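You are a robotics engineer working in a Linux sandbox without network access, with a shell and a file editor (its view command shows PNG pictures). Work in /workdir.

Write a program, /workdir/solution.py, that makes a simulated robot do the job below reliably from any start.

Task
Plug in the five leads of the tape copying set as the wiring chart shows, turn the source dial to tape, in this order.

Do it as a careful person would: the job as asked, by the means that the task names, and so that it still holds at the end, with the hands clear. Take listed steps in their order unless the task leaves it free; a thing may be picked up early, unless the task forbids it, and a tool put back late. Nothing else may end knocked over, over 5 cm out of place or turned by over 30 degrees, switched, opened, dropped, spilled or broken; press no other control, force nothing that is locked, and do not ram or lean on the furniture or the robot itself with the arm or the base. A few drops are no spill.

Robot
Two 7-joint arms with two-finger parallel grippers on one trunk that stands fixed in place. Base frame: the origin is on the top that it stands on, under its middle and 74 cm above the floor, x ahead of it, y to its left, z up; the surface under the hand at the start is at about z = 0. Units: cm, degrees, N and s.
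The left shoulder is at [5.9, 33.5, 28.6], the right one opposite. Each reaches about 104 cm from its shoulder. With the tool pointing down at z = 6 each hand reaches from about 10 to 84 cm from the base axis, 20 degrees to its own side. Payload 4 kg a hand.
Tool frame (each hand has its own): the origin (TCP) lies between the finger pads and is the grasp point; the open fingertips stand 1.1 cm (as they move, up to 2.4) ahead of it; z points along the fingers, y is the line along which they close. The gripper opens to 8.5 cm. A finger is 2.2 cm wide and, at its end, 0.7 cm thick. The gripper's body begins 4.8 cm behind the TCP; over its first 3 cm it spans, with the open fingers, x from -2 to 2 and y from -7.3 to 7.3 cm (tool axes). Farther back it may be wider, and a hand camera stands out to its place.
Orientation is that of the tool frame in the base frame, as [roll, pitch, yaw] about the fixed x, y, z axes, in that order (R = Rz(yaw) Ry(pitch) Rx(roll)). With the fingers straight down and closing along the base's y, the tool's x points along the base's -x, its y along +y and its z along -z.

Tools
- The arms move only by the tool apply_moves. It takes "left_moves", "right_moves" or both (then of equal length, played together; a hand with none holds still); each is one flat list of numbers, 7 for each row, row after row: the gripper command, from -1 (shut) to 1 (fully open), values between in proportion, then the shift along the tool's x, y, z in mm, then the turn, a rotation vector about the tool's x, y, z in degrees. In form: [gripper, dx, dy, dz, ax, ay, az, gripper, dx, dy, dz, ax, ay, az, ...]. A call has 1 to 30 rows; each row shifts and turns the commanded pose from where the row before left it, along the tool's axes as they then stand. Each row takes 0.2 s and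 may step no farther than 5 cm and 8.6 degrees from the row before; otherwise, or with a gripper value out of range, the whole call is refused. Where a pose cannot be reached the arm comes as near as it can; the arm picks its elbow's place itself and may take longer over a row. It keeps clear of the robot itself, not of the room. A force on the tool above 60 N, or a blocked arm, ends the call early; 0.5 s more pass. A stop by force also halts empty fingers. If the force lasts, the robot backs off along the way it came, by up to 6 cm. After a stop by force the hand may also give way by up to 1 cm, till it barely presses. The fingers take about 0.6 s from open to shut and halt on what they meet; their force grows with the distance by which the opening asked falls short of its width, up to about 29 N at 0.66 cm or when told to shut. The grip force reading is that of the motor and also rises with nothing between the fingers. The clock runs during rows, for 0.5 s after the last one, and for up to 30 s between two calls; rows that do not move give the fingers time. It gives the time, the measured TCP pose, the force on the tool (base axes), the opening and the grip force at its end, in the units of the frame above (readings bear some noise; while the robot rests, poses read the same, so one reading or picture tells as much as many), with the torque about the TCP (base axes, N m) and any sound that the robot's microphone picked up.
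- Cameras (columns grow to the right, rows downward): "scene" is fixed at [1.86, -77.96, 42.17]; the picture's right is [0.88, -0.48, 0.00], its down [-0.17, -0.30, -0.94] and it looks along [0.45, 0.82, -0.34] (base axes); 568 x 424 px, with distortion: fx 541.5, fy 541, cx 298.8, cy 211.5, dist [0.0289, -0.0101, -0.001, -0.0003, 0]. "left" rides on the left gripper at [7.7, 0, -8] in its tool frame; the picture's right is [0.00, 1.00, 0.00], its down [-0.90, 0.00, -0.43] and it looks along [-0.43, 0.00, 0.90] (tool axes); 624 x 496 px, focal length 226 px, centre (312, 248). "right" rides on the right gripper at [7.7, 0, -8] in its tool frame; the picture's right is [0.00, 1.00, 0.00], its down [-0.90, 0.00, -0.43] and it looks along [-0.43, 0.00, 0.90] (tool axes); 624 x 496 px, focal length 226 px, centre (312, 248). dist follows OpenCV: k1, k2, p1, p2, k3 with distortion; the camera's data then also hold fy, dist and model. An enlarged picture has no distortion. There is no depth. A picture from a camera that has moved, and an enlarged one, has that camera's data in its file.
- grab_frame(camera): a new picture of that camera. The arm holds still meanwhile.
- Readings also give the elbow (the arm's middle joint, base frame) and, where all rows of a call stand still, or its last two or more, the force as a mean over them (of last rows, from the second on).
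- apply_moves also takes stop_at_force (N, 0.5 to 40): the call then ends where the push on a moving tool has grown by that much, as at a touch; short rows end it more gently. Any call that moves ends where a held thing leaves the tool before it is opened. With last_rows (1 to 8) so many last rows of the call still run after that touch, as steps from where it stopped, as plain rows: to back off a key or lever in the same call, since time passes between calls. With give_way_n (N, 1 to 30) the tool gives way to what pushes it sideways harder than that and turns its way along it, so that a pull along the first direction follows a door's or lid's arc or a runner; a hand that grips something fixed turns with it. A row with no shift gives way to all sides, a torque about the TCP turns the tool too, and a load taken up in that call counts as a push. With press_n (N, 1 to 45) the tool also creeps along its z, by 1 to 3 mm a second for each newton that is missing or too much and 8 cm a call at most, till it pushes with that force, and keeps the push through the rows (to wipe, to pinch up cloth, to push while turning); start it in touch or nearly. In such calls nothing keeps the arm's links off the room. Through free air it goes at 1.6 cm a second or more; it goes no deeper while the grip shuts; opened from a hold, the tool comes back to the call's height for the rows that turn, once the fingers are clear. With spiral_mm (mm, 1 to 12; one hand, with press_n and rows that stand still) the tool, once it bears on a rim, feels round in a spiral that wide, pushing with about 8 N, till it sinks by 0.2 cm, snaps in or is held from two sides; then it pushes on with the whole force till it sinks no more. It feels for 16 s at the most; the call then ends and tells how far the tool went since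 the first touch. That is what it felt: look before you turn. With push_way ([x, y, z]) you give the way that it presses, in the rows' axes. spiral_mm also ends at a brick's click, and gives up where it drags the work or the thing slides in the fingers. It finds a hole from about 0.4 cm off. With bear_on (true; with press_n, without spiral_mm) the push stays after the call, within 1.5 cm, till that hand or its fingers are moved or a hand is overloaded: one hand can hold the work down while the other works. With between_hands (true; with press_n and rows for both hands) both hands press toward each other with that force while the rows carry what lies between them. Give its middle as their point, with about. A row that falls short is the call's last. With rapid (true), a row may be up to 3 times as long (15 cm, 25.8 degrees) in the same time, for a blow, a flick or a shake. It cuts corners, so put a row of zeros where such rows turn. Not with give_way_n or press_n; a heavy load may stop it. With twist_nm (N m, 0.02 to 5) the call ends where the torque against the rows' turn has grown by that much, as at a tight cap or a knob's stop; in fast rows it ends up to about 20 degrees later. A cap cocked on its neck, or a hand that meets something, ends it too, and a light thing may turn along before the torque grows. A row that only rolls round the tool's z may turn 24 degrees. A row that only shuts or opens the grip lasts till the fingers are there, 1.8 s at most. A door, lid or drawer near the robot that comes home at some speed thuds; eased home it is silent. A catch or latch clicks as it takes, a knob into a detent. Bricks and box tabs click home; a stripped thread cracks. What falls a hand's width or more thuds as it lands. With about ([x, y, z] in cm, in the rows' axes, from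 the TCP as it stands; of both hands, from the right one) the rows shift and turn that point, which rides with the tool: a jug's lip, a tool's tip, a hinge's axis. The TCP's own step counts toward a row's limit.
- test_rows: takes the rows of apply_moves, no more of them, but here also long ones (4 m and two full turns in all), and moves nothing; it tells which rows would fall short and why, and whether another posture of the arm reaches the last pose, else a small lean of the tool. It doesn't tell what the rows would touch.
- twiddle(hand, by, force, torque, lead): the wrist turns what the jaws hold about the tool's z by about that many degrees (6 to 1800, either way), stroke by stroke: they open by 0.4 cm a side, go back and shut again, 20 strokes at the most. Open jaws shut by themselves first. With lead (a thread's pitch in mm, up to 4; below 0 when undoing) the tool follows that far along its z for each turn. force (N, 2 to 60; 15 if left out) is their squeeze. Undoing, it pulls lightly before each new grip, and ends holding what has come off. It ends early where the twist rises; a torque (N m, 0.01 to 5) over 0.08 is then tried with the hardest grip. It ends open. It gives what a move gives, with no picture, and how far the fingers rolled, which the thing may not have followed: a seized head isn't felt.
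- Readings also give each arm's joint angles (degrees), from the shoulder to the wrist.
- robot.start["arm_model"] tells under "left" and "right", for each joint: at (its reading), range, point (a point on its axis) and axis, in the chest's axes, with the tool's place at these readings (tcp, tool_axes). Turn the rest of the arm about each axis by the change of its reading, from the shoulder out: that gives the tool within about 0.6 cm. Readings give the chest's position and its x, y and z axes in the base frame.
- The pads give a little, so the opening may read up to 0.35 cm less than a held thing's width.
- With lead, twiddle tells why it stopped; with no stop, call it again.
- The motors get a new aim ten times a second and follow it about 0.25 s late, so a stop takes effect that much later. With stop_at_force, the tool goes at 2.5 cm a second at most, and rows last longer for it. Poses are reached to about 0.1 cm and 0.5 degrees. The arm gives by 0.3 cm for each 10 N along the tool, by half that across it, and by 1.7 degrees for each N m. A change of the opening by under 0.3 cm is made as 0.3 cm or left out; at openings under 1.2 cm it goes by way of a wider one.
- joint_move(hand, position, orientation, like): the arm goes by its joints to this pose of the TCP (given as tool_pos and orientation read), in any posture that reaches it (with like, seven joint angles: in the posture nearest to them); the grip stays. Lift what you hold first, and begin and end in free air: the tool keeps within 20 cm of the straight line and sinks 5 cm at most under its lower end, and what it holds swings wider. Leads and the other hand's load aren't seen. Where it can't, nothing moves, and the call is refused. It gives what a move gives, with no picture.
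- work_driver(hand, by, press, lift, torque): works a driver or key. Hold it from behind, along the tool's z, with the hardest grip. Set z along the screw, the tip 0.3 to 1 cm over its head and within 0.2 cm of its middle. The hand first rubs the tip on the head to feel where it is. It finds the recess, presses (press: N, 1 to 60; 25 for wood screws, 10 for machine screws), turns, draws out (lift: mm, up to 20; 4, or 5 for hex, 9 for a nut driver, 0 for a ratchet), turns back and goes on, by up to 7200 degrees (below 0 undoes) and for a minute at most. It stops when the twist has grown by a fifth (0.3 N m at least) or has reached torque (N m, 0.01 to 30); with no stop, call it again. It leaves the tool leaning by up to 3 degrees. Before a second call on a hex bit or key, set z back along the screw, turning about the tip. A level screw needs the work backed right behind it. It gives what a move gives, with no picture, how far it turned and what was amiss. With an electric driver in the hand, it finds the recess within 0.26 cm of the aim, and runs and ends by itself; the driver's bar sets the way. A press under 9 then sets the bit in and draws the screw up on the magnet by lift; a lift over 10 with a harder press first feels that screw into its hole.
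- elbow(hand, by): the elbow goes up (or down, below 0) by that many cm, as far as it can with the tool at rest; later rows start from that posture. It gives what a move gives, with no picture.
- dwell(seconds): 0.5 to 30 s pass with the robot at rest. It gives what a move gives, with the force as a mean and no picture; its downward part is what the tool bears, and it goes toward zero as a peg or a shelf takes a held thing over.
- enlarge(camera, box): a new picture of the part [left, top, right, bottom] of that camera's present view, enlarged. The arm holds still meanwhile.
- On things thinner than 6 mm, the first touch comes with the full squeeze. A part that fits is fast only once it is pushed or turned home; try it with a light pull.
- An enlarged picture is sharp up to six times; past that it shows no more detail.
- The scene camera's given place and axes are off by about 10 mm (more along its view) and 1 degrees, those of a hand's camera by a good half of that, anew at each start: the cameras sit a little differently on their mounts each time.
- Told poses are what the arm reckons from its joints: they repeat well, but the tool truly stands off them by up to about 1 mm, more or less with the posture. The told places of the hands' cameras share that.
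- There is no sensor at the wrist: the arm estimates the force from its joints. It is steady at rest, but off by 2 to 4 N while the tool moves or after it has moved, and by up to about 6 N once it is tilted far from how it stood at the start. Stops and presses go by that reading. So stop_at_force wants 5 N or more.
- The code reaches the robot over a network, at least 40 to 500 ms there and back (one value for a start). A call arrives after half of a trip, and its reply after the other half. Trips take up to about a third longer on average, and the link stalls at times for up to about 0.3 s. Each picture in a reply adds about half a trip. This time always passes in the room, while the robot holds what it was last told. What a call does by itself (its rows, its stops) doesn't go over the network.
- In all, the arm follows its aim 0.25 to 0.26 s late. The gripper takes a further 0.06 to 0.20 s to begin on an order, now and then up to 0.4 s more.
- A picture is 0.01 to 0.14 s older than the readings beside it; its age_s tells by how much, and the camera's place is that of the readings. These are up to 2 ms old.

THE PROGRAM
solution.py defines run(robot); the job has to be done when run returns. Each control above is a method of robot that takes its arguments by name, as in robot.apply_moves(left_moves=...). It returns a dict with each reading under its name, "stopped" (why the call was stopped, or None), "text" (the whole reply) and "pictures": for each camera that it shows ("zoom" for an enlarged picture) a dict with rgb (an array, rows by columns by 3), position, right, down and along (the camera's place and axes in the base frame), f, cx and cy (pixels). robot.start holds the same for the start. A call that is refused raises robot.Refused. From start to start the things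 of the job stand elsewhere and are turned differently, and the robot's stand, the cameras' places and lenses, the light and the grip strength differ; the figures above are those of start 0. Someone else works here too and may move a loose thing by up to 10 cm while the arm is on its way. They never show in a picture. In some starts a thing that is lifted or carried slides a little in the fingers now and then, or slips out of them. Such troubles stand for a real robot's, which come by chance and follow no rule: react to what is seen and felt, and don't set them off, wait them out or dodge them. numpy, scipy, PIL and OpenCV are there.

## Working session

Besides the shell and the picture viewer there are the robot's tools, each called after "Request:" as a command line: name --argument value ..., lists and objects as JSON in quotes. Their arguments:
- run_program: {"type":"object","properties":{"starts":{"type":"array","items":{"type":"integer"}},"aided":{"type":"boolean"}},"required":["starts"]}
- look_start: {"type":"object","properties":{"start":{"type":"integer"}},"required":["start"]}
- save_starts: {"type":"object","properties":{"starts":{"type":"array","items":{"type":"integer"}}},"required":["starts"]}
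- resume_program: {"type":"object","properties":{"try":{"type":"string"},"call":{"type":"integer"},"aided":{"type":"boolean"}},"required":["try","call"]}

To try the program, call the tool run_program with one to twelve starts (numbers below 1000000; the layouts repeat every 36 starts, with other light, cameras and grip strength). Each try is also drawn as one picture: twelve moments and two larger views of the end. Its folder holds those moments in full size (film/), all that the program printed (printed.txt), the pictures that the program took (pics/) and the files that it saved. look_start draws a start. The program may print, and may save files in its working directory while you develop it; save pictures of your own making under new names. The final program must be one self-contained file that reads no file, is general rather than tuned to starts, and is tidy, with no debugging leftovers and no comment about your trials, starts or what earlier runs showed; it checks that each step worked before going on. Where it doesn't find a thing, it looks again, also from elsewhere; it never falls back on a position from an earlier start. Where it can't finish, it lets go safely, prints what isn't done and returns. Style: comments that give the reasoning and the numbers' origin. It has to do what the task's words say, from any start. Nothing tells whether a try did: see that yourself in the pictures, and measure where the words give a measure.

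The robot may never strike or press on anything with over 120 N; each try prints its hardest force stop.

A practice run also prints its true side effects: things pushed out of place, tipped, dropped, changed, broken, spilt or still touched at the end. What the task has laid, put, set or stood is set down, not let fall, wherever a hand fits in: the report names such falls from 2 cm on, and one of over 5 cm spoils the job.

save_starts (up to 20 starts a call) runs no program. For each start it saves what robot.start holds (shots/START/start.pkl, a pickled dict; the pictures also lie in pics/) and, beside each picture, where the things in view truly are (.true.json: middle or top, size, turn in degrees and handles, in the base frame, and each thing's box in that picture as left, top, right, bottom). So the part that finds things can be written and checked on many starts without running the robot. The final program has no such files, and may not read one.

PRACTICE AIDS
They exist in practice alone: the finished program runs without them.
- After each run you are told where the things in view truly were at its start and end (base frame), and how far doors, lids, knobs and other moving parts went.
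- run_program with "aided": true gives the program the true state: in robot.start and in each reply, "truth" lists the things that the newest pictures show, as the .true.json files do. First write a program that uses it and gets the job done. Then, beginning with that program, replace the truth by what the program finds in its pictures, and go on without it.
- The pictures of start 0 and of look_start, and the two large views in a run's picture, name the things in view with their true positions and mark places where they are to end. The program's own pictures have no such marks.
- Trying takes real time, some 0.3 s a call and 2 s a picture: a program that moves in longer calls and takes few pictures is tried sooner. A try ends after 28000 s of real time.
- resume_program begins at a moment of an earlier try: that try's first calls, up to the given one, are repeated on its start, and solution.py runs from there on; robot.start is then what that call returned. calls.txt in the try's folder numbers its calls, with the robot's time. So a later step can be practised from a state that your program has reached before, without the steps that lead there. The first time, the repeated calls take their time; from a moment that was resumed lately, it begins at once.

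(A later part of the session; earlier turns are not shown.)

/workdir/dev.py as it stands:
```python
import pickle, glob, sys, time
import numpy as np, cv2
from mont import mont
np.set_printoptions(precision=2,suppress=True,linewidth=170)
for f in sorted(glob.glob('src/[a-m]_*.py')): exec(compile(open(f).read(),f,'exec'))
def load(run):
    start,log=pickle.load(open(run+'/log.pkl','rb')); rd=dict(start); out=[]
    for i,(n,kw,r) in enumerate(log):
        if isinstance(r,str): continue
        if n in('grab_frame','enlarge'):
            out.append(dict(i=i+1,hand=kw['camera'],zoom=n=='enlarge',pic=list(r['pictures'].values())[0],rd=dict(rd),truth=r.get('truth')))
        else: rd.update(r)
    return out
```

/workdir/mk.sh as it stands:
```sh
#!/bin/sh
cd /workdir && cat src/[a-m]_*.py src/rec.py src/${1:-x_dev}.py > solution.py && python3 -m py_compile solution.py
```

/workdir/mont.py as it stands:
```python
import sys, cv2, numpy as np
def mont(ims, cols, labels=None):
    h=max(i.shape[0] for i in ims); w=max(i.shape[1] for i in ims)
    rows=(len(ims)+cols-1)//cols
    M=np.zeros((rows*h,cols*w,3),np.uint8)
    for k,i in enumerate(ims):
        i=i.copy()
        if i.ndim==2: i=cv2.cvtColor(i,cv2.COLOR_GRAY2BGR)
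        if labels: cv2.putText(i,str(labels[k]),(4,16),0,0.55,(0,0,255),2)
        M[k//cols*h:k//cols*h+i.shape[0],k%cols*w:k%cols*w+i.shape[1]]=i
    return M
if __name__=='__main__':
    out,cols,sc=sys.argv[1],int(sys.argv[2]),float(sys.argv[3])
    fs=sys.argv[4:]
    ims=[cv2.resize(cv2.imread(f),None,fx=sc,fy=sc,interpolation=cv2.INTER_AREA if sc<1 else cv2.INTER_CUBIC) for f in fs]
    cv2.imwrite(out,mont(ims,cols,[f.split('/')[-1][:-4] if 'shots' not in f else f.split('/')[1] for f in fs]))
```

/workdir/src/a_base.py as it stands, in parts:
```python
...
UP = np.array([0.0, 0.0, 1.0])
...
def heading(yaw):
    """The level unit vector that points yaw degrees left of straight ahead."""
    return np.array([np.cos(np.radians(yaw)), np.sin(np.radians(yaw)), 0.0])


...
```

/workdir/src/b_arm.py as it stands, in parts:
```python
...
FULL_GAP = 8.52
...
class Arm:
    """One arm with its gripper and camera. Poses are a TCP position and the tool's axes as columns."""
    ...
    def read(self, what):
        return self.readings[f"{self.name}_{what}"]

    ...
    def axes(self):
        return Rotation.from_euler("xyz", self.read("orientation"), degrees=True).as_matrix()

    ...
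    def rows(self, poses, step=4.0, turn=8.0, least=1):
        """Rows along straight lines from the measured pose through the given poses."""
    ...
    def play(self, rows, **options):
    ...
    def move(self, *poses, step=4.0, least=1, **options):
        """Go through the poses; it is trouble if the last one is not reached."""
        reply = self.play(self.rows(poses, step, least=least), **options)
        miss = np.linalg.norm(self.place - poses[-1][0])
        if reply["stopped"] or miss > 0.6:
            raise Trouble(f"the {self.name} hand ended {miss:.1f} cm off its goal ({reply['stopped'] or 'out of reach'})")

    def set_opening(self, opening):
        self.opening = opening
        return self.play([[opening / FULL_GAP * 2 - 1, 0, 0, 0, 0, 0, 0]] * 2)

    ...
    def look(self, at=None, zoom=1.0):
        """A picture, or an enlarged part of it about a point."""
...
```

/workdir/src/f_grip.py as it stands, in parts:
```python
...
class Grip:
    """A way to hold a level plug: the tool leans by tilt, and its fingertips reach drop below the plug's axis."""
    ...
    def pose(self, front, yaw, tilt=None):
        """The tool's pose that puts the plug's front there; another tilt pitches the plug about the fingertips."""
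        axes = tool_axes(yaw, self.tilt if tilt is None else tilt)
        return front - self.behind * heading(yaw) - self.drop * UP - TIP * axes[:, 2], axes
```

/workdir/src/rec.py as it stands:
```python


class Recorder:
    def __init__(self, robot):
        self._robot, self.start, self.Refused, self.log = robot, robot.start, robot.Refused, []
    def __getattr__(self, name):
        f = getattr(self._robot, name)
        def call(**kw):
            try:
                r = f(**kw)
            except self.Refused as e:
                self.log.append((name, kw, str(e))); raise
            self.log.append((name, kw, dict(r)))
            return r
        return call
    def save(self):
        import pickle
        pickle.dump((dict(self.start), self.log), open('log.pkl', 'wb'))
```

View /workdir/runs/009_start10/film.png

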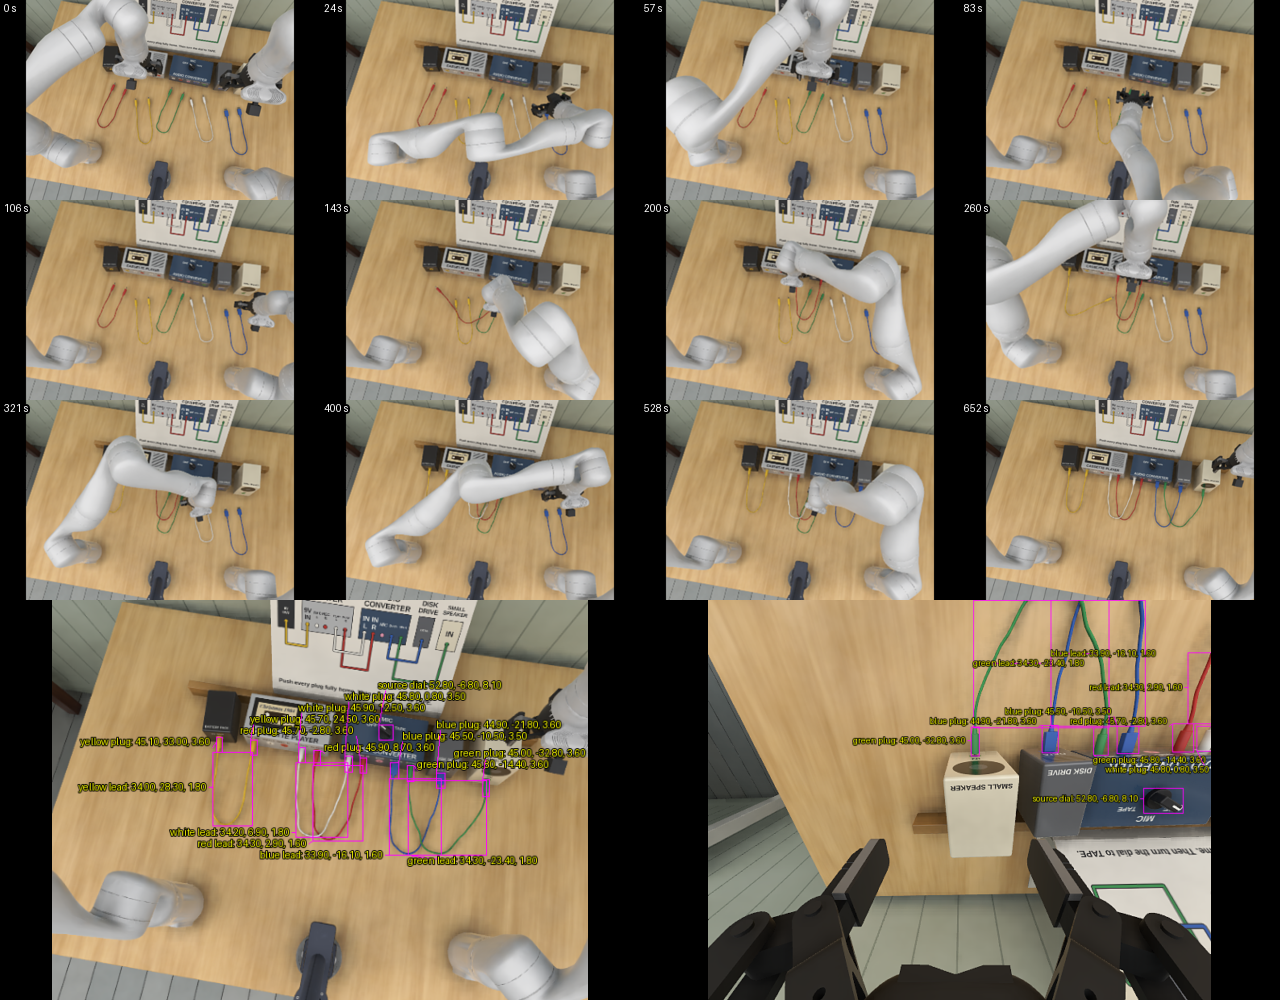

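```bash
cd /workdir && cat >> dev.py <<'EOF'
def calls(run,a,b,text=0):
    start,log=pickle.load(open(run+'/log.pkl','rb'))
    for i in range(a,b+1):
        n,kw,r=log[i-1]
        if isinstance(r,str): print(i,n,'REFUSED',r[:150]); continue
        if 'time' not in r or n in('enlarge','grab_frame','test_rows'): continue
        h=kw.get('hand') or ('left' if 'left_moves' in kw else 'right'); m=np.array(kw.get(h+'_moves',[0]*7)).reshape(-1,7)
        print(i,r['time'],h[0],len(m),'sum',m[:,1:4].sum(0).round(0),{k:v for k,v in kw.items() if k in('press_n','stop_at_force','spiral_mm')} or '',r[h+'_tool_pos'],r[h+'_orientation'],'F',r[h+'_contact_force'],'gap',r[h+'_finger_gap'],r[h+'_grasp_force'],r.get('heard',''),(r['stopped'] or '')[:40])
        if text: print('    ',[l for l in r['text'].split('\n') if not l.startswith(('left_','right_','chest','time'))])
def pics(run,idx,cols=4,sc=.6,out='v/a.png',crop=None):
    L={l['i']:l for l in load(run)}; ims=[]
    for i in idx:
        im=L[i]['pic']['rgb'][...,::-1]
        if crop: im=im[crop]
        ims.append(cv2.resize(im,None,fx=sc,fy=sc,interpolation=cv2.INTER_AREA))
    cv2.imwrite(out,mont(ims,cols,idx))
def maps(run,sel=None,cols=3,out='v/a.png',close=False,sc=.5):
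    M=[m for m in pickle.load(open(run+'/dev.pkl','rb'))['maps'] if (m['cell']<.08)==close and (sel is None or m['i'] in sel)]
    cv2.imwrite(out,mont([cv2.resize(m['rgb'][::-1,::-1,::-1],None,fx=sc,fy=sc,interpolation=cv2.INTER_AREA) for m in M],cols,[m['i'] for m in M]))
EOF
python3 - <<'EOF'
from dev import *
calls('runs/009_start10',104,111)
calls('runs/009_start10',107,107,1)
print()
calls('runs/009_start0',104,112)
pics('runs/009_start0',[101,103,106,108,133,135,138,140,163,165,168,170,302,304,307,309],4,.6)
EOF
```

```text
104 146.3 r 7 sum [-46.   0.  24.] {'stop_at_force': 15} [42.4, -1.96, 5.65] [179.8, 11.6, 179.1] F [0.5, -0.2, 0.7] gap 1.2 37.4  
105 147.1 r 1 sum [-2.  0.  0.]  [42.59, -1.92, 5.65] [-179.8, 12.2, 179.2] F [0.8, -0.2, 0.6] gap 1.2 38.3  
107 150.9 r 15 sum [0. 0. 0.] {'press_n': 30} [45.09, -1.99, 5.69] [-179.1, 10.0, 179.2] F [-30.1, -4.2, 11.1] gap 1.2 38.0 snap 
109 152.7 r 2 sum [0. 0. 0.]  [45.09, -1.99, 5.69] [-179.1, 9.9, 179.0] F [0.7, -0.2, -0.1] gap 2.08 0.1  
110 153.6 r 1 sum [ -0.  -0. -30.]  [45.52, -2.38, 8.2] [-179.5, 10.9, 179.2] F [-9.8, -4.0, -4.0] gap 2.11 1.6  
111 154.6 r 2 sum [ -9.  -0. -49.]  [46.17, -2.12, 13.65] [180.0, 12.1, 179.4] F [0.3, -1.1, -0.6] gap 2.04 0.1  
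107 150.9 r 15 sum [0. 0. 0.] {'press_n': 30} [45.09, -1.99, 5.69] [-179.1, 10.0, 179.2] F [-30.1, -4.2, 11.1] gap 1.2 38.0 snap 
     ["right joints allow a turn about the tool's z of: [360.0, -90.0]", 'heard: snap']

104 150.1 r 7 sum [-45.   0.  25.] {'stop_at_force': 15} [40.75, -2.75, 5.67] [-179.9, 11.9, 180.0] F [-0.4, -1.4, -1.2] gap 1.2 28.6  
105 151.0 r 1 sum [-2.  0.  1.]  [41.02, -2.74, 5.67] [-180.0, 11.8, 179.9] F [-1.0, -0.5, -0.7] gap 1.2 28.8  
107 155.1 r 15 sum [0. 0. 0.] {'press_n': 30} [44.8, -2.69, 5.63] [-179.6, 10.3, -179.8] F [-29.0, -4.9, 4.7] gap 1.2 28.4  
109 156.3 r 1 sum [30.  0. -5.]  [43.8, -2.86, 5.68] [-179.9, 12.9, 179.7] F [7.1, -2.8, -0.1] gap 1.2 28.9  
110 157.5 r 6 sum [ 7.  0. 29.] {'stop_at_force': 8} [43.75, -2.86, 5.47] [-179.8, 13.1, 179.6] F [0.9, -0.2, -2.0] gap 1.2 29.2  stopped in row 3 (right hand): the force
111 158.8 r 2 sum [0. 0. 0.]  [43.73, -2.87, 5.58] [-179.8, 13.1, 179.6] F [0.7, -0.2, -1.0] gap 2.08 0.0  
112 160.1 r 2 sum [-11.  -0. -49.]  [43.75, -2.85, 10.54] [-179.8, 13.2, 179.6] F [-0.6, -2.0, -1.8] gap 2.08 0.2  
```

View /workdir/v/a.png

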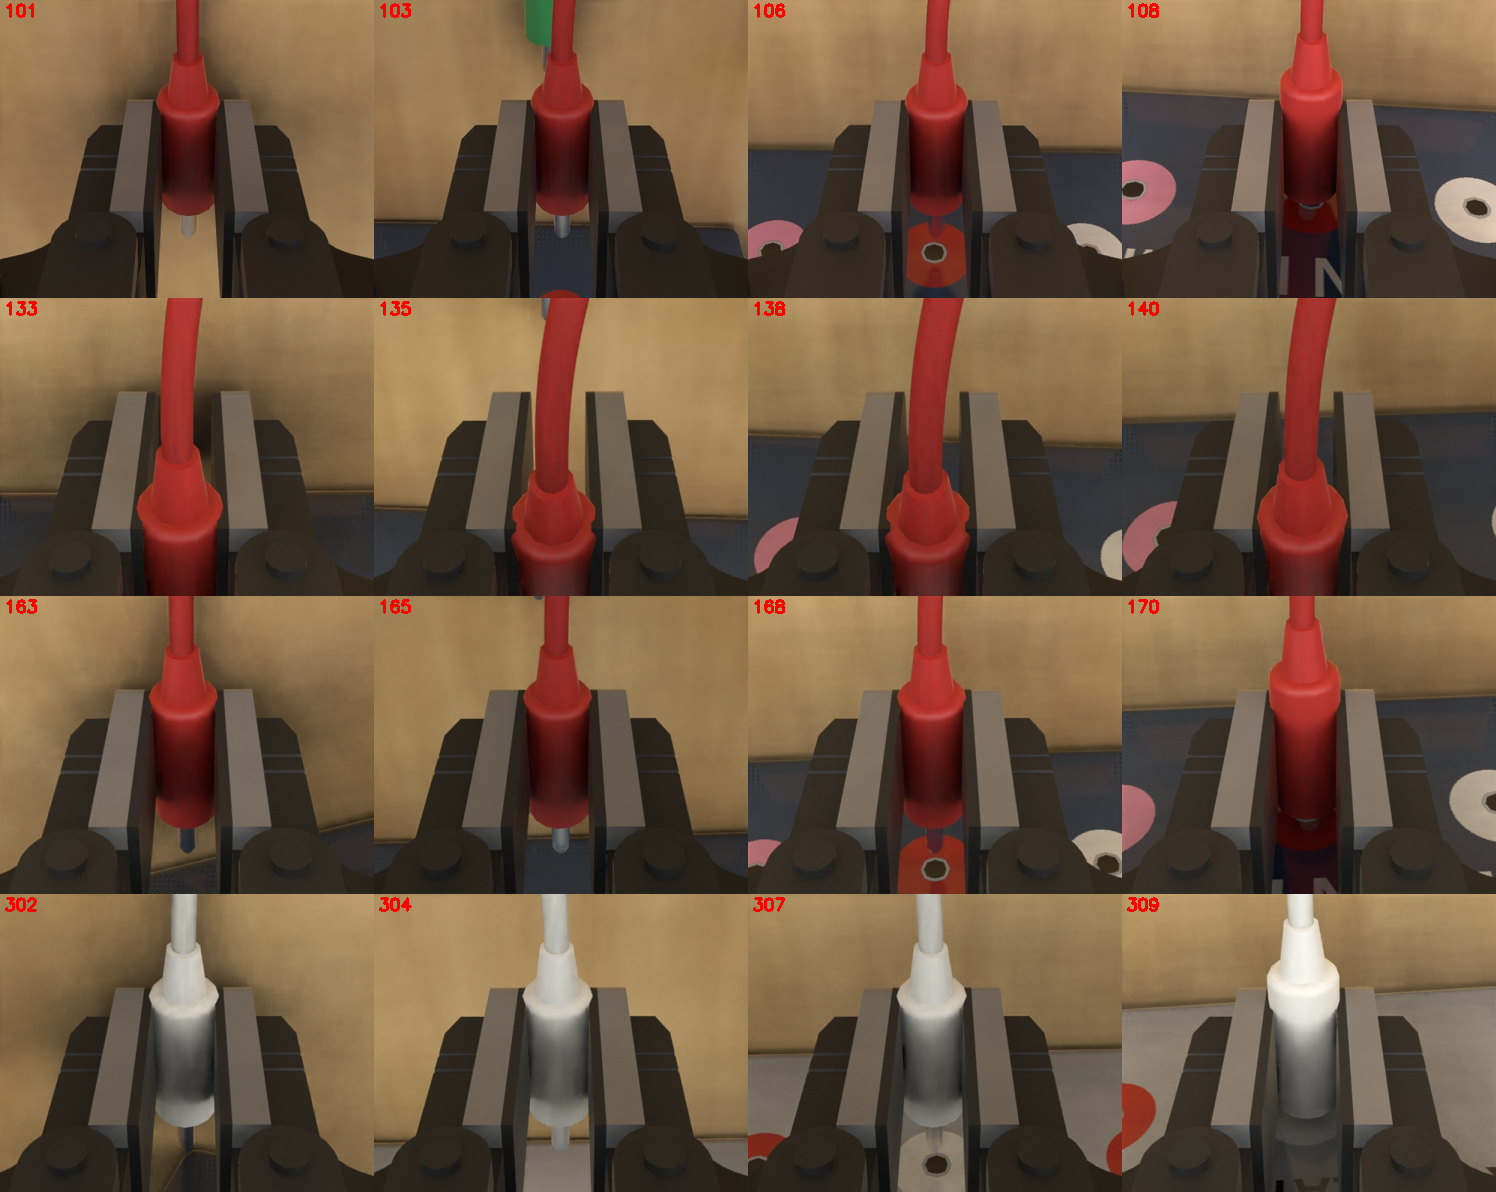

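```bash
cd /workdir && cat > src/x_push.py <<'EOF'
def run(robot):
    robot = Recorder(robot)
    rd = dict(robot.start)
    a = Arm(robot, 'right', rd); a.opening = 0
    a.set_opening(0)
    ahead = heading(0)
    def step(d):
        r = a.play([[a.opening / FULL_GAP * 2 - 1, *(a.axes.T @ ahead * d * 10), 0, 0, 0]])
        print(a.read('tool_pos'), a.read('contact_force'), a.read('finger_gap'), r.get('heard', ''))
        return r
    for i in range(30):
        step(.5 if i < 1 else .2)
        if a.read('contact_force')[0] < -24: break
    a.look(a.place + a.axes[:, 2] * 2, 5)
    a.set_opening(2.2)
    step(-1.0)
    a.move((a.place - 2.3 * ahead - 0.3 * UP, a.axes))
    a.set_opening(0)
    a.look(a.place + a.axes[:, 2] * 2, 5)
    for i in range(14):
        step(.2)
        if a.read('contact_force')[0] < -40: break
    a.look(a.place + a.axes[:, 2] * 2, 5)
    robot.save()
EOF
./mk.sh x_push
```

```text
(no output)
```

Request:
resume_program --try "009_start0" --call 105

```text
start 0: the program ran to its end; ended at 190 s after 43 calls; force stops 0; side effects: sp red lead b is still touched; picture: runs/010_start0/film.png
truly, at the start (base frame, cm): red lead middle [22.2, 26.8, 0.3]; red plug middle [34.3, 28.5, 0.6], turned -97.0 degrees; red plug middle [33.6, 22.2, 0.6], turned -97.0 degrees; yellow lead middle [22.0, 9.1, 0.3]; yellow plug middle [32.3, 15.4, 0.6], turned -74.0 degrees; yellow plug middle [34.1, 9.2, 0.6], turned -74.0 degrees; green lead middle [23.7, 0.2, 0.3]; green plug middle [35.6, 3.3, 0.6], turned -90.0 degrees; green plug middle [35.6, -3.1, 0.6], turned -90.0 degrees; white lead middle [27.1, -20.0, 0.2]; white plug middle [37.9, -17.0, 0.6], turned -75.0 degrees; white plug middle [39.5, -23.2, 0.6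], turned -75.0 degrees; blue lead middle [21.0, -26.3, 0.3]; blue plug middle [32.8, -23.9, 0.5], turned -94.0 degrees; blue plug middle [32.3, -30.3, 0.5], turned -94.0 degrees; source dial middle [50.8, -6.9, 8.1], turned to 0.0 degrees (shut 0.0, open 120.0)
truly, at the end (base frame, cm): red lead middle [31.3, 7.2, 1.2]; red plug middle [33.6, 25.1, 0.6], turned -25.0 degrees; red plug middle [45.3, -2.9, 3.5], turned -92.0 degrees; yellow lead middle [22.0, 9.1, 0.3]; yellow plug middle [32.3, 15.3, 0.6], turned -74.0 degrees; yellow plug middle [34.1, 9.2, 0.6], turned -74.0 degrees; green lead middle [23.7, 0.2, 0.3]; green plug middle [35.6, 3.3, 0.6], turned -90.0 degrees; green plug middle [35.6, -3.1, 0.6], turned -90.0 degrees; white lead middle [27.1, -20.0, 0.2]; white plug middle [37.9, -17.0, 0.6], turned -75.0 degrees; white plug middle [39.5, -23.2, 0.6], turned -75.0 degrees; blue lead middle [21.0, -26.3, 0.3]; blue plug middle [32.8, -23.9, 0.5], turned -94.0 degrees; blue plug middle [32.3, -30.3, 0.5], turned -94.0 degrees; source dial middle [52.6, -7.2, 8.1], turned to 0.0 degrees (shut 0.0, open 120.0)
truly, parts that move: source dial turns from 0 (shut) to 120 (open) degrees: 0 at the start, 0 to 0 on the way, 0 at the end
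[41.52, -2.71, 5.67] [-1.3, -0.1, -1.5] 1.2 
[41.74, -2.73, 5.65] [-0.9, -0.4, -1.7] 1.2 
[41.92, -2.76, 5.69] [-2.2, -3.3, -0.6] 1.2 
[41.96, -2.77, 5.68] [-2.7, -3.3, -1.1] 1.2 
[42.06, -2.78, 5.63] [-6.7, -4.1, -0.4] 1.2 
[42.15, -2.78, 5.66] [-8.8, -5.0, 0.6] 1.2 
[42.39, -2.79, 5.67] [-8.5, -3.7, -0.7] 1.2 
[42.44, -2.79, 5.67] [-11.0, -4.0, -0.1] 1.2 
[42.62, -2.7, 5.67] [-11.9, -3.7, -0.1] 1.2 
[42.71, -2.66, 5.66] [-12.0, -3.5, 0.2] 1.2 
[42.9, -2.57, 5.64] [-13.9, -3.0, 1.0] 1.2 
[43.14, -2.5, 5.65] [-13.6, -1.0, 0.4] 1.2 
[43.55, -2.48, 5.65] [-8.5, 0.1, -0.3] 1.2 
[43.84, -2.51, 5.65] [-8.8, -0.5, -0.8] 1.2 
[44.02, -2.54, 5.66] [-9.0, 0.1, -0.1] 1.2 
[44.13, -2.52, 5.67] [-9.6, 0.1, 0.2] 1.2 
[44.32, -2.53, 5.64] [-10.1, -0.1, -0.2] 1.2 
[44.35, -2.56, 5.64] [-14.0, 0.1, 0.0] 1.2 
[44.36, -2.56, 5.65] [-18.0, -2.2, 1.6] 1.2 
[44.37, -2.56, 5.65] [-20.5, -1.5, 1.9] 1.2 
[44.36, -2.56, 5.68] [-24.1, -2.2, 2.9] 1.2 
[44.63, -2.75, 5.65] [-0.7, -0.6, -1.2] 2.16 
[42.25, -2.59, 5.41] [-3.6, -0.1, 0.3] 1.2 
[42.26, -2.59, 5.42] [-6.1, -1.2, 1.1] 1.2 
[42.3, -2.58, 5.4] [-9.5, -1.2, 1.1] 1.2 
[42.31, -2.56, 5.38] [-12.5, -0.8, 2.2] 1.2 
[42.33, -2.54, 5.35] [-14.8, -1.6, 2.4] 1.2 
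[42.44, -2.53, 5.27] [-18.3, -3.0, 2.0] 1.2 
[42.44, -2.53, 5.27] [-20.2, -2.6, 2.9] 1.2 
[42.46, -2.52, 5.28] [-23.7, -3.1, 3.6] 1.2 
[42.53, -2.5, 5.23] [-27.2, -2.3, 3.6] 1.2 
[43.03, -2.77, 5.19] [-22.9, -6.0, 0.8] 1.2 
[43.07, -2.77, 5.18] [-26.7, -7.2, 2.0] 1.2 
[43.21, -2.77, 5.17] [-27.1, -6.7, 1.8] 1.2 
[43.49, -2.8, 5.1] [-26.7, -7.0, 0.4] 1.2 
[43.64, -2.85, 5.09] [-27.1, -8.0, 0.0] 1.2
```

```bash
cd /workdir && cat > src/x_push.py <<'EOF'
def run(robot):
    robot = Recorder(robot)
    rd = dict(robot.start)
    a = Arm(robot, 'right', rd); a.opening = 0
    a.set_opening(0)
    ahead = heading(0)
    def show(tag, r):
        print(tag, a.read('tool_pos'), a.read('orientation'), a.read('contact_force'), a.read('finger_gap'), r.get('heard', ''))
    def step(d, **kw):
        r = a.play([[a.opening / FULL_GAP * 2 - 1, *(a.axes.T @ ahead * d * 10), 0, 0, 0]], **kw)
        show('step', r)
        return r
    r = a.play([[-1, *(a.axes.T @ ahead * 2), 0, 0, 0]] * 30, stop_at_force=17)
    show('guard', r); print(r['stopped'], [l for l in r['text'].split('\n') if not l.startswith(('left_','right_','chest','time'))][1:])
    step(0.01)
    a.look(a.place + a.axes[:, 2] * 2, 5)
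    show('open', a.set_opening(2.4))
    a.play(a.rows([(a.place - 2.8 * ahead - 0.3 * UP, a.axes)], step=1))
    show('shut', a.set_opening(0))
    a.look(a.place + a.axes[:, 2] * 2, 5)
    for i in range(14):
        r = step(.4)
        if a.read('contact_force')[0] < -45 or 'snap' in r['text']: break
    a.look(a.place + a.axes[:, 2] * 2, 5)
    robot.save()
EOF
./mk.sh x_push
```

```text
(no output)
```

Request:
resume_program --try "009_start0" --call 105

```text
start 0: the program ran to its end; ended at 177 s after 23 calls; force stops 0; side effects: sp red lead b is still touched; sp red lead is still touched; picture: runs/011_start0/film.png
truly, at the start (base frame, cm): red lead middle [22.2, 26.8, 0.3]; red plug middle [34.3, 28.5, 0.6], turned -97.0 degrees; red plug middle [33.6, 22.2, 0.6], turned -97.0 degrees; yellow lead middle [22.0, 9.1, 0.3]; yellow plug middle [32.3, 15.4, 0.6], turned -74.0 degrees; yellow plug middle [34.1, 9.2, 0.6], turned -74.0 degrees; green lead middle [23.7, 0.2, 0.3]; green plug middle [35.6, 3.3, 0.6], turned -90.0 degrees; green plug middle [35.6, -3.1, 0.6], turned -90.0 degrees; white lead middle [27.1, -20.0, 0.2]; white plug middle [37.9, -17.0, 0.6], turned -75.0 degrees; white plug middle [39.5, -23.2, 0.6], turned -75.0 degrees; blue lead middle [21.0, -26.3, 0.3]; blue plug middle [32.8, -23.9, 0.5], turned -94.0 degrees; blue plug middle [32.3, -30.3, 0.5], turned -94.0 degrees; source dial middle [50.8, -6.9, 8.1], turned to 0.0 degrees (shut 0.0, open 120.0)
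truly, at the end (base frame, cm): red lead middle [31.3, 7.2, 1.2]; red plug middle [33.6, 25.1, 0.6], turned -25.0 degrees; red plug middle [45.3, -2.8, 3.5], turned -94.0 degrees; yellow lead middle [22.0, 9.1, 0.3]; yellow plug middle [32.3, 15.3, 0.6], turned -74.0 degrees; yellow plug middle [34.1, 9.2, 0.6], turned -74.0 degrees; green lead middle [23.7, 0.2, 0.3]; green plug middle [35.6, 3.3, 0.6], turned -90.0 degrees; green plug middle [35.6, -3.1, 0.6], turned -90.0 degrees; white lead middle [27.1, -20.0, 0.2]; white plug middle [37.9, -17.0, 0.6], turned -75.0 degrees; white plug middle [39.5, -23.2, 0.6], turned -75.0 degrees; blue lead middle [21.0, -26.3, 0.3]; blue plug middle [32.8, -23.9, 0.5], turned -94.0 degrees; blue plug middle [32.3, -30.3, 0.5], turned -94.0 degrees; source dial middle [52.5, -7.2, 8.1], turned to 0.0 degrees (shut 0.0, open 120.0)
truly, parts that move: source dial turns from 0 (shut) to 120 (open) degrees: 0 at the start, 0 to 0 on the way, 0 at the end
guard [44.34, -2.55, 5.66] [179.7, 11.3, 179.8] [-3.4, 1.2, -0.5] 1.2 
stopped in row 22 (right hand): the force on the tool changed by as much as was asked; the commanded pose now lies on the row's line, as far along as the tool got ["stopped in row 22 (right hand): the force on the tool changed by as much as was asked; the commanded pose now lies on the row's line, as far along as the tool got"]
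step [44.32, -2.55, 5.66] [179.8, 11.7, 179.6] [-3.1, 1.5, -0.9] 1.2 
open [44.35, -2.68, 5.64] [180.0, 12.3, 179.7] [-1.1, 0.0, -0.8] 2.37 
shut [41.52, -2.56, 5.47] [179.5, 11.8, 179.7] [0.2, 1.6, -0.6] 0.72 
step [41.53, -2.55, 5.42] [179.7, 11.7, 180.0] [-7.8, -1.0, 2.3] 0.72 
step [41.61, -2.55, 5.42] [179.7, 11.4, -179.7] [-13.0, -1.8, 2.0] 0.72 
step [41.65, -2.5, 5.37] [179.8, 11.0, -179.6] [-18.6, -2.4, 2.0] 0.72 
step [41.67, -2.47, 5.33] [179.8, 10.5, -179.4] [-25.3, -3.3, 2.9] 0.72 
step [41.7, -2.43, 5.31] [179.9, 10.0, -179.3] [-30.6, -4.3, 4.2] 0.72 
step [41.72, -2.44, 5.36] [179.9, 9.6, -179.4] [-32.6, -3.9, 6.0] 0.72 
step [42.08, -2.58, 5.38] [-179.9, 9.3, -179.8] [-31.6, -4.4, 6.1] 0.75 
step [42.11, -2.58, 5.4] [-179.9, 8.7, -180.0] [-32.4, -3.8, 7.5] 0.75 
step [42.15, -2.59, 5.42] [-179.9, 8.0, 179.6] [-32.3, -2.8, 7.6] 0.75 
step [42.17, -2.58, 5.44] [-180.0, 7.4, 179.3] [-33.1, -1.4, 7.9] 0.75 
step [42.24, -2.62, 5.48] [-179.9, 6.8, 179.0] [-0.7, -2.7, 0.8] 0.75 
step [42.25, -2.61, 5.49] [-179.8, 6.5, 179.1] [-6.7, -3.7, 3.0] 0.75 
step [42.27, -2.6, 5.49] [-179.6, 6.1, 179.2] [-12.7, -4.7, 5.5] 0.75 
step [42.29, -2.58, 5.49] [-179.5, 5.6, 179.4] [-20.3, -6.2, 7.3] 0.75
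```

```bash
cd /workdir && python3 - <<'EOF'
from dev import *
r='runs/011_start0'
L=load(r); print([l['i'] for l in L])
pics(r,[l['i'] for l in L],3,.8)
calls(r,18,19,1)
start,log=pickle.load(open(r+'/log.pkl','rb'))
for i in (8,12,14,17,18,21): print(log[i-1][2]['right_joint angles'],log[i-1][2]['right_moment'])
EOF
```

```text
[4, 8, 23]
18 172.1 r 1 sum [-4.  0.  1.]  [42.17, -2.58, 5.44] [-180.0, 7.4, 179.3] F [-33.1, -1.4, 7.9] gap 0.75 28.7  
     ["right joints allow a turn about the tool's z of: [360.0, -100.0]"]
19 173.5 r 1 sum [-4.  0.  1.]  [42.24, -2.62, 5.48] [-179.9, 6.8, 179.0] F [-0.7, -2.7, 0.8] gap 0.75 28.7  stopped in row 1 (right hand): the arm w
     ["right joints allow a turn about the tool's z of: [360.0, -100.0]", 'stops so far: 1', 'stopped in row 1 (right hand): the arm was blocked; the commanded pose is now the measured one']Traceback (most recent call last):
  File "<stdin>", line 7, in <module>
KeyError: 'right_joint angles'
```

View /workdir/v/a.png

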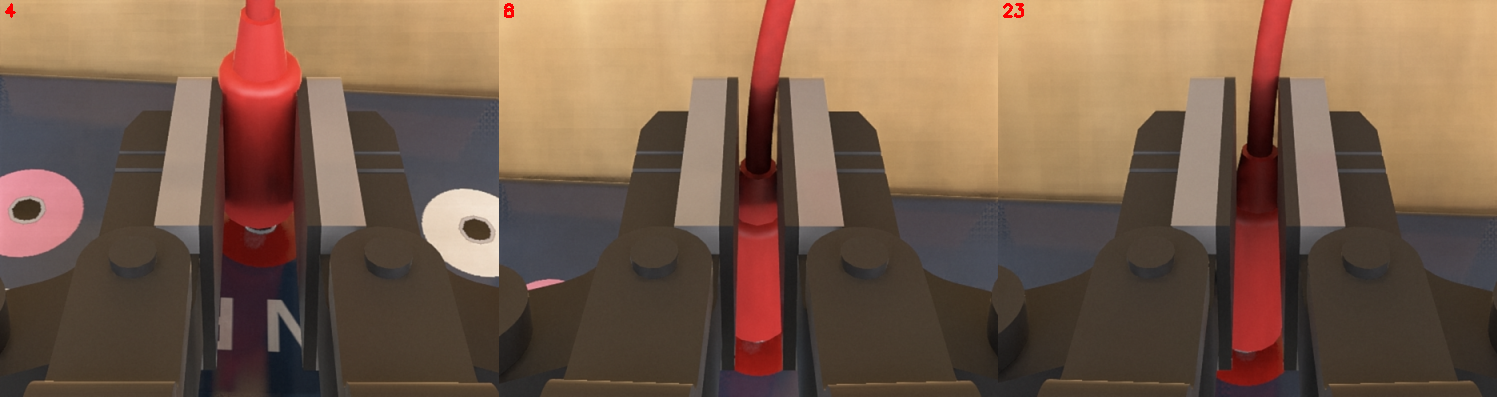

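```bash
cd /workdir && cat > src/x_push.py <<'EOF'
def run(robot):
    robot = Recorder(robot)
    rd = dict(robot.start)
    a = Arm(robot, 'right', rd); a.opening = 0
    a.set_opening(0)
    ahead = heading(0)
    def show(tag, r):
        print(tag, a.read('tool_pos'), a.read('orientation'), a.read('contact_force'), a.read('finger_gap'), r.get('heard', ''), (r['stopped'] or '')[30:60])
    def truth():
        T = robot.grab_frame(camera='right')['truth']
        p = min([t for t in T if t['name'] == 'red plug'], key=lambda t: abs(t['centre'][1] + 3))
        print('  truth', p['centre'], p['yaw'], p['tilt'], [t['centre'] for t in T if 'dial' in t['name']])
        return np.array(p['centre']), p['yaw'] + 90
    def push(ahead, force, n=30):
        show('guard %d' % force, a.play([[-1, *(a.axes.T @ ahead * 2), 0, 0, 0]] * n, stop_at_force=force))
    push(ahead, 17)
    a.set_opening(2.6)
    a.move((a.place - 2.8 * ahead + 3 * UP, a.axes))
    for tilt, force in ((10, 20), (10, 28), (40, 30), (40, 40)):
        c, yaw = truth()
        ahead = heading(yaw)
        front = c + 1.15 * ahead
        g = Grip(tilt, 0.5 if tilt < 20 else 0.0, 2.6 + 1.35)
        p, ax = g.pose(front, yaw)
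        a.move((p + 2 * UP, ax), (p, ax))
        show('shut', a.set_opening(0))
        push(ahead, force)
        a.look(a.place + a.axes[:, 2] * 2, 5)
        a.set_opening(2.6)
        a.play(a.rows([(a.place - 0.5 * ahead + 3 * UP, a.axes)]))
    truth()
    robot.save()
EOF
./mk.sh x_push
```

```text
(no output)
```

Request:
resume_program --try "009_start0" --call 105 --aided true

```text
start 0: the program ran to its end; ended at 196 s after 33 calls; force stops 0; side effects: none; picture: runs/012_start0/film.png
truly, at the start (base frame, cm): red lead middle [22.2, 26.8, 0.3]; red plug middle [34.3, 28.5, 0.6], turned -97.0 degrees; red plug middle [33.6, 22.2, 0.6], turned -97.0 degrees; yellow lead middle [22.0, 9.1, 0.3]; yellow plug middle [32.3, 15.4, 0.6], turned -74.0 degrees; yellow plug middle [34.1, 9.2, 0.6], turned -74.0 degrees; green lead middle [23.7, 0.2, 0.3]; green plug middle [35.6, 3.3, 0.6], turned -90.0 degrees; green plug middle [35.6, -3.1, 0.6], turned -90.0 degrees; white lead middle [27.1, -20.0, 0.2]; white plug middle [37.9, -17.0, 0.6], turned -75.0 degrees; white plug middle [39.5, -23.2, 0.6], turned -75.0 degrees; blue lead middle [21.0, -26.3, 0.3]; blue plug middle [32.8, -23.9, 0.5], turned -94.0 degrees; blue plug middle [32.3, -30.3, 0.5], turned -94.0 degrees; source dial middle [50.8, -6.9, 8.1], turned to 0.0 degrees (shut 0.0, open 120.0)
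truly, at the end (base frame, cm): red lead middle [31.1, 7.4, 1.2]; red plug middle [33.6, 25.1, 0.6], turned -25.0 degrees; red plug middle [45.1, -2.5, 3.5], turned -95.0 degrees; yellow lead middle [22.0, 9.1, 0.3]; yellow plug middle [32.3, 15.3, 0.6], turned -74.0 degrees; yellow plug middle [34.1, 9.2, 0.6], turned -74.0 degrees; green lead middle [23.7, 0.2, 0.3]; green plug middle [35.6, 3.3, 0.6], turned -90.0 degrees; green plug middle [35.6, -3.1, 0.6], turned -90.0 degrees; white lead middle [27.1, -20.0, 0.2]; white plug middle [37.9, -17.0, 0.6], turned -75.0 degrees; white plug middle [39.5, -23.2, 0.6], turned -75.0 degrees; blue lead middle [21.0, -26.3, 0.3]; blue plug middle [32.8, -23.9, 0.5], turned -94.0 degrees; blue plug middle [32.3, -30.3, 0.5], turned -94.0 degrees; source dial middle [52.3, -7.0, 8.1], turned to 0.0 degrees (shut 0.0, open 120.0)
truly, parts that move: source dial turns from 0 (shut) to 120 (open) degrees: 0 at the start, 0 to 0 on the way, 0 at the end
guard 17 [44.35, -2.59, 5.65] [179.3, 11.6, 179.6] [-0.7, 1.4, -0.8] 1.2  : the force on the tool change
  truth [45.0, -2.5, 3.6] -93.0 91 [[52.3, -7.0, 8.1]]
shut [41.78, -2.4, 5.41] [-179.9, 10.1, 177.2] [0.5, -1.2, -1.1] 0.75  
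guard 20 [41.82, -2.24, 5.35] [179.9, 9.5, 177.3] [-0.5, -1.7, -0.4] 0.75   the force on the tool changed
  truth [45.0, -2.5, 3.5] -94.0 92 [[52.3, -7.0, 8.1]]
shut [41.85, -2.21, 5.32] [179.9, 10.1, 175.9] [0.5, -1.6, 0.5] 0.75  
guard 28 [41.94, -2.18, 5.31] [-179.8, 8.4, 176.7] [-1.5, -2.0, 0.7] 0.75  : the force on the tool change
  truth [45.0, -2.4, 3.5] -95.0 92 [[52.3, -7.0, 8.1]]
shut [40.72, -2.04, 5.23] [179.9, 40.0, 174.9] [0.1, -1.3, 0.0] 0.29  
guard 30 [40.89, -2.03, 5.21] [-179.6, 38.0, 175.9] [-4.3, -2.0, 0.5] 0.29  : the force on the tool change
  truth [45.0, -2.4, 3.5] -95.0 92 [[52.3, -7.0, 8.1]]
shut [40.75, -2.03, 5.41] [-180.0, 40.5, 174.7] [0.1, -1.1, 0.0] 0.29  
guard 40 [40.98, -2.08, 5.25] [-179.4, 37.8, 176.2] [-4.7, -2.5, 0.0] 0.29  : the force on the tool change
  truth [45.1, -2.5, 3.5] -95.0 92 [[52.3, -7.0, 8.1]]
```

```bash
cd /workdir && tail -8 runs/012_start0/calls.txt; cat > src/x_push.py <<'EOF'
def run(robot):
    robot = Recorder(robot)
    rd = dict(robot.start)
    a = Arm(robot, 'right', rd)
    a.set_opening(2.6)
    def show(tag, r):
        print(tag, a.read('tool_pos'), a.read('orientation'), a.read('contact_force'), a.read('moment'), a.read('finger_gap'), r.get('heard', ''), (r['stopped'] or '')[30:60])
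        return r
    def truth():
        T = robot.grab_frame(camera='right')['truth']
        p = min([t for t in T if t['name'] == 'red plug'], key=lambda t: abs(t['centre'][1] + 3))
        print('  truth', p['centre'], p['yaw'], p['tilt'], [t['centre'] for t in T if 'dial' in t['name']])
        return np.array(p['centre']), p['yaw'] + 90
    c, yaw = truth()
    yaw += 1
    ahead = heading(yaw)
    g = Grip(40, 0.3, 2.6 + 1.35)
    p, ax = g.pose(c + 1.15 * ahead, yaw)
    a.move((p + 2 * UP, ax), (p, ax))
    show('shut', a.set_opening(0))
    for i in range(14):
        r = show('step', a.play([[-1, *(a.axes.T @ ahead * 3), 0, 0, 0]]))
        if a.read('contact_force')[0] < -50 or 'snap' in r['text'] or r['stopped']: break
    truth()
    a.look(a.place + a.axes[:, 2] * 2, 5)
    robot.save()
EOF
./mk.sh x_push
```

```text
131 186.0 s grab_frame
132 187.3 s apply_moves
133 188.6 s apply_moves
134 192.4 s apply_moves
135 192.6 s enlarge
136 195.0 s apply_moves
137 195.9 s apply_moves
138 196.1 s grab_frame
```

Request:
resume_program --try "012_start0" --call 137 --aided true

```text
start 0: the program ran to its end; ended at 212 s after 18 calls; force stops 0; side effects: sp red lead b is still touched; picture: runs/013_start0/film.png
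truly, at the start (base frame, cm): red lead middle [22.2, 26.8, 0.3]; red plug middle [34.3, 28.5, 0.6], turned -97.0 degrees; red plug middle [33.6, 22.2, 0.6], turned -97.0 degrees; yellow lead middle [22.0, 9.1, 0.3]; yellow plug middle [32.3, 15.4, 0.6], turned -74.0 degrees; yellow plug middle [34.1, 9.2, 0.6], turned -74.0 degrees; green lead middle [23.7, 0.2, 0.3]; green plug middle [35.6, 3.3, 0.6], turned -90.0 degrees; green plug middle [35.6, -3.1, 0.6], turned -90.0 degrees; white lead middle [27.1, -20.0, 0.2]; white plug middle [37.9, -17.0, 0.6], turned -75.0 degrees; white plug middle [39.5, -23.2, 0.6], turned -75.0 degrees; blue lead middle [21.0, -26.3, 0.3]; blue plug middle [32.8, -23.9, 0.5], turned -94.0 degrees; blue plug middle [32.3, -30.3, 0.5], turned -94.0 degrees; source dial middle [50.8, -6.9, 8.1], turned to 0.0 degrees (shut 0.0, open 120.0)
truly, at the end (base frame, cm): red lead middle [31.1, 7.4, 1.2]; red plug middle [33.7, 25.1, 0.6], turned -25.0 degrees; red plug middle [45.1, -2.5, 3.5], turned -96.0 degrees; yellow lead middle [22.0, 9.1, 0.3]; yellow plug middle [32.3, 15.3, 0.6], turned -74.0 degrees; yellow plug middle [34.1, 9.2, 0.6], turned -74.0 degrees; green lead middle [23.7, 0.2, 0.3]; green plug middle [35.6, 3.3, 0.6], turned -90.0 degrees; green plug middle [35.6, -3.1, 0.6], turned -90.0 degrees; white lead middle [27.1, -20.0, 0.2]; white plug middle [37.9, -17.0, 0.6], turned -75.0 degrees; white plug middle [39.5, -23.2, 0.6], turned -75.0 degrees; blue lead middle [21.0, -26.3, 0.3]; blue plug middle [32.8, -23.9, 0.5], turned -94.0 degrees; blue plug middle [32.3, -30.3, 0.5], turned -94.0 degrees; source dial middle [52.3, -7.0, 8.1], turned to 0.0 degrees (shut 0.0, open 120.0)
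truly, parts that move: source dial turns from 0 (shut) to 120 (open) degrees: 0 at the start, 0 to 0 on the way, 0 at the end
  truth [45.1, -2.5, 3.5] -95.0 92 [[52.3, -7.0, 8.1]]
shut [40.78, -2.22, 5.03] [179.9, 40.1, 175.8] [-1.2, -1.0, 0.4] [0.1, -0.08, 0.36] 0.36  
step [40.81, -2.18, 5.03] [180.0, 39.8, 175.9] [-6.6, -2.1, 1.1] [0.12, -0.04, 0.39] 0.36  
step [40.85, -2.16, 5.03] [-180.0, 39.6, 176.0] [-9.6, -1.6, 1.7] [0.11, -0.03, 0.37] 0.4  
step [40.89, -2.15, 5.02] [-179.9, 39.3, 176.2] [-14.9, -2.2, 3.0] [0.14, 0.07, 0.29] 0.4  
step [40.9, -2.13, 5.0] [-179.9, 39.1, 176.3] [-19.2, -2.8, 3.7] [0.12, 0.08, 0.25] 0.4  
step [40.94, -2.11, 4.99] [-179.8, 38.8, 176.4] [-24.8, -3.4, 5.7] [0.08, 0.11, 0.27] 0.44  
step [40.98, -2.12, 5.02] [-179.7, 38.5, 176.6] [-29.1, -4.1, 5.3] [0.03, 0.1, 0.28] 0.44  
step [41.01, -2.12, 5.03] [-179.6, 38.3, 176.8] [-34.6, -4.8, 8.6] [-0.01, 0.15, 0.24] 0.44  
step [41.05, -2.15, 5.02] [-179.6, 38.1, 176.9] [-38.7, -5.9, 10.1] [-0.01, 0.2, 0.23] 0.48  
step [41.08, -2.15, 5.03] [-179.4, 37.6, 177.1] [-44.2, -7.3, 9.8] [-0.1, 0.19, 0.2] 0.48  
step [41.41, -2.17, 5.07] [-179.4, 37.9, 177.0] [-44.4, -6.9, 10.7] [-0.08, 0.07, 0.1] 0.6  
step [41.45, -2.17, 5.08] [-179.3, 37.7, 177.1] [-48.6, -7.4, 11.8] [-0.11, 0.07, 0.04] 0.6  
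step [41.46, -2.17, 5.09] [-179.3, 37.4, 177.1] [-51.2, -8.4, 11.8] [-0.13, 0.06, -0.04] 0.6  
  truth [45.1, -2.5, 3.5] -96.0 93 [[52.3, -7.0, 8.1]]
```

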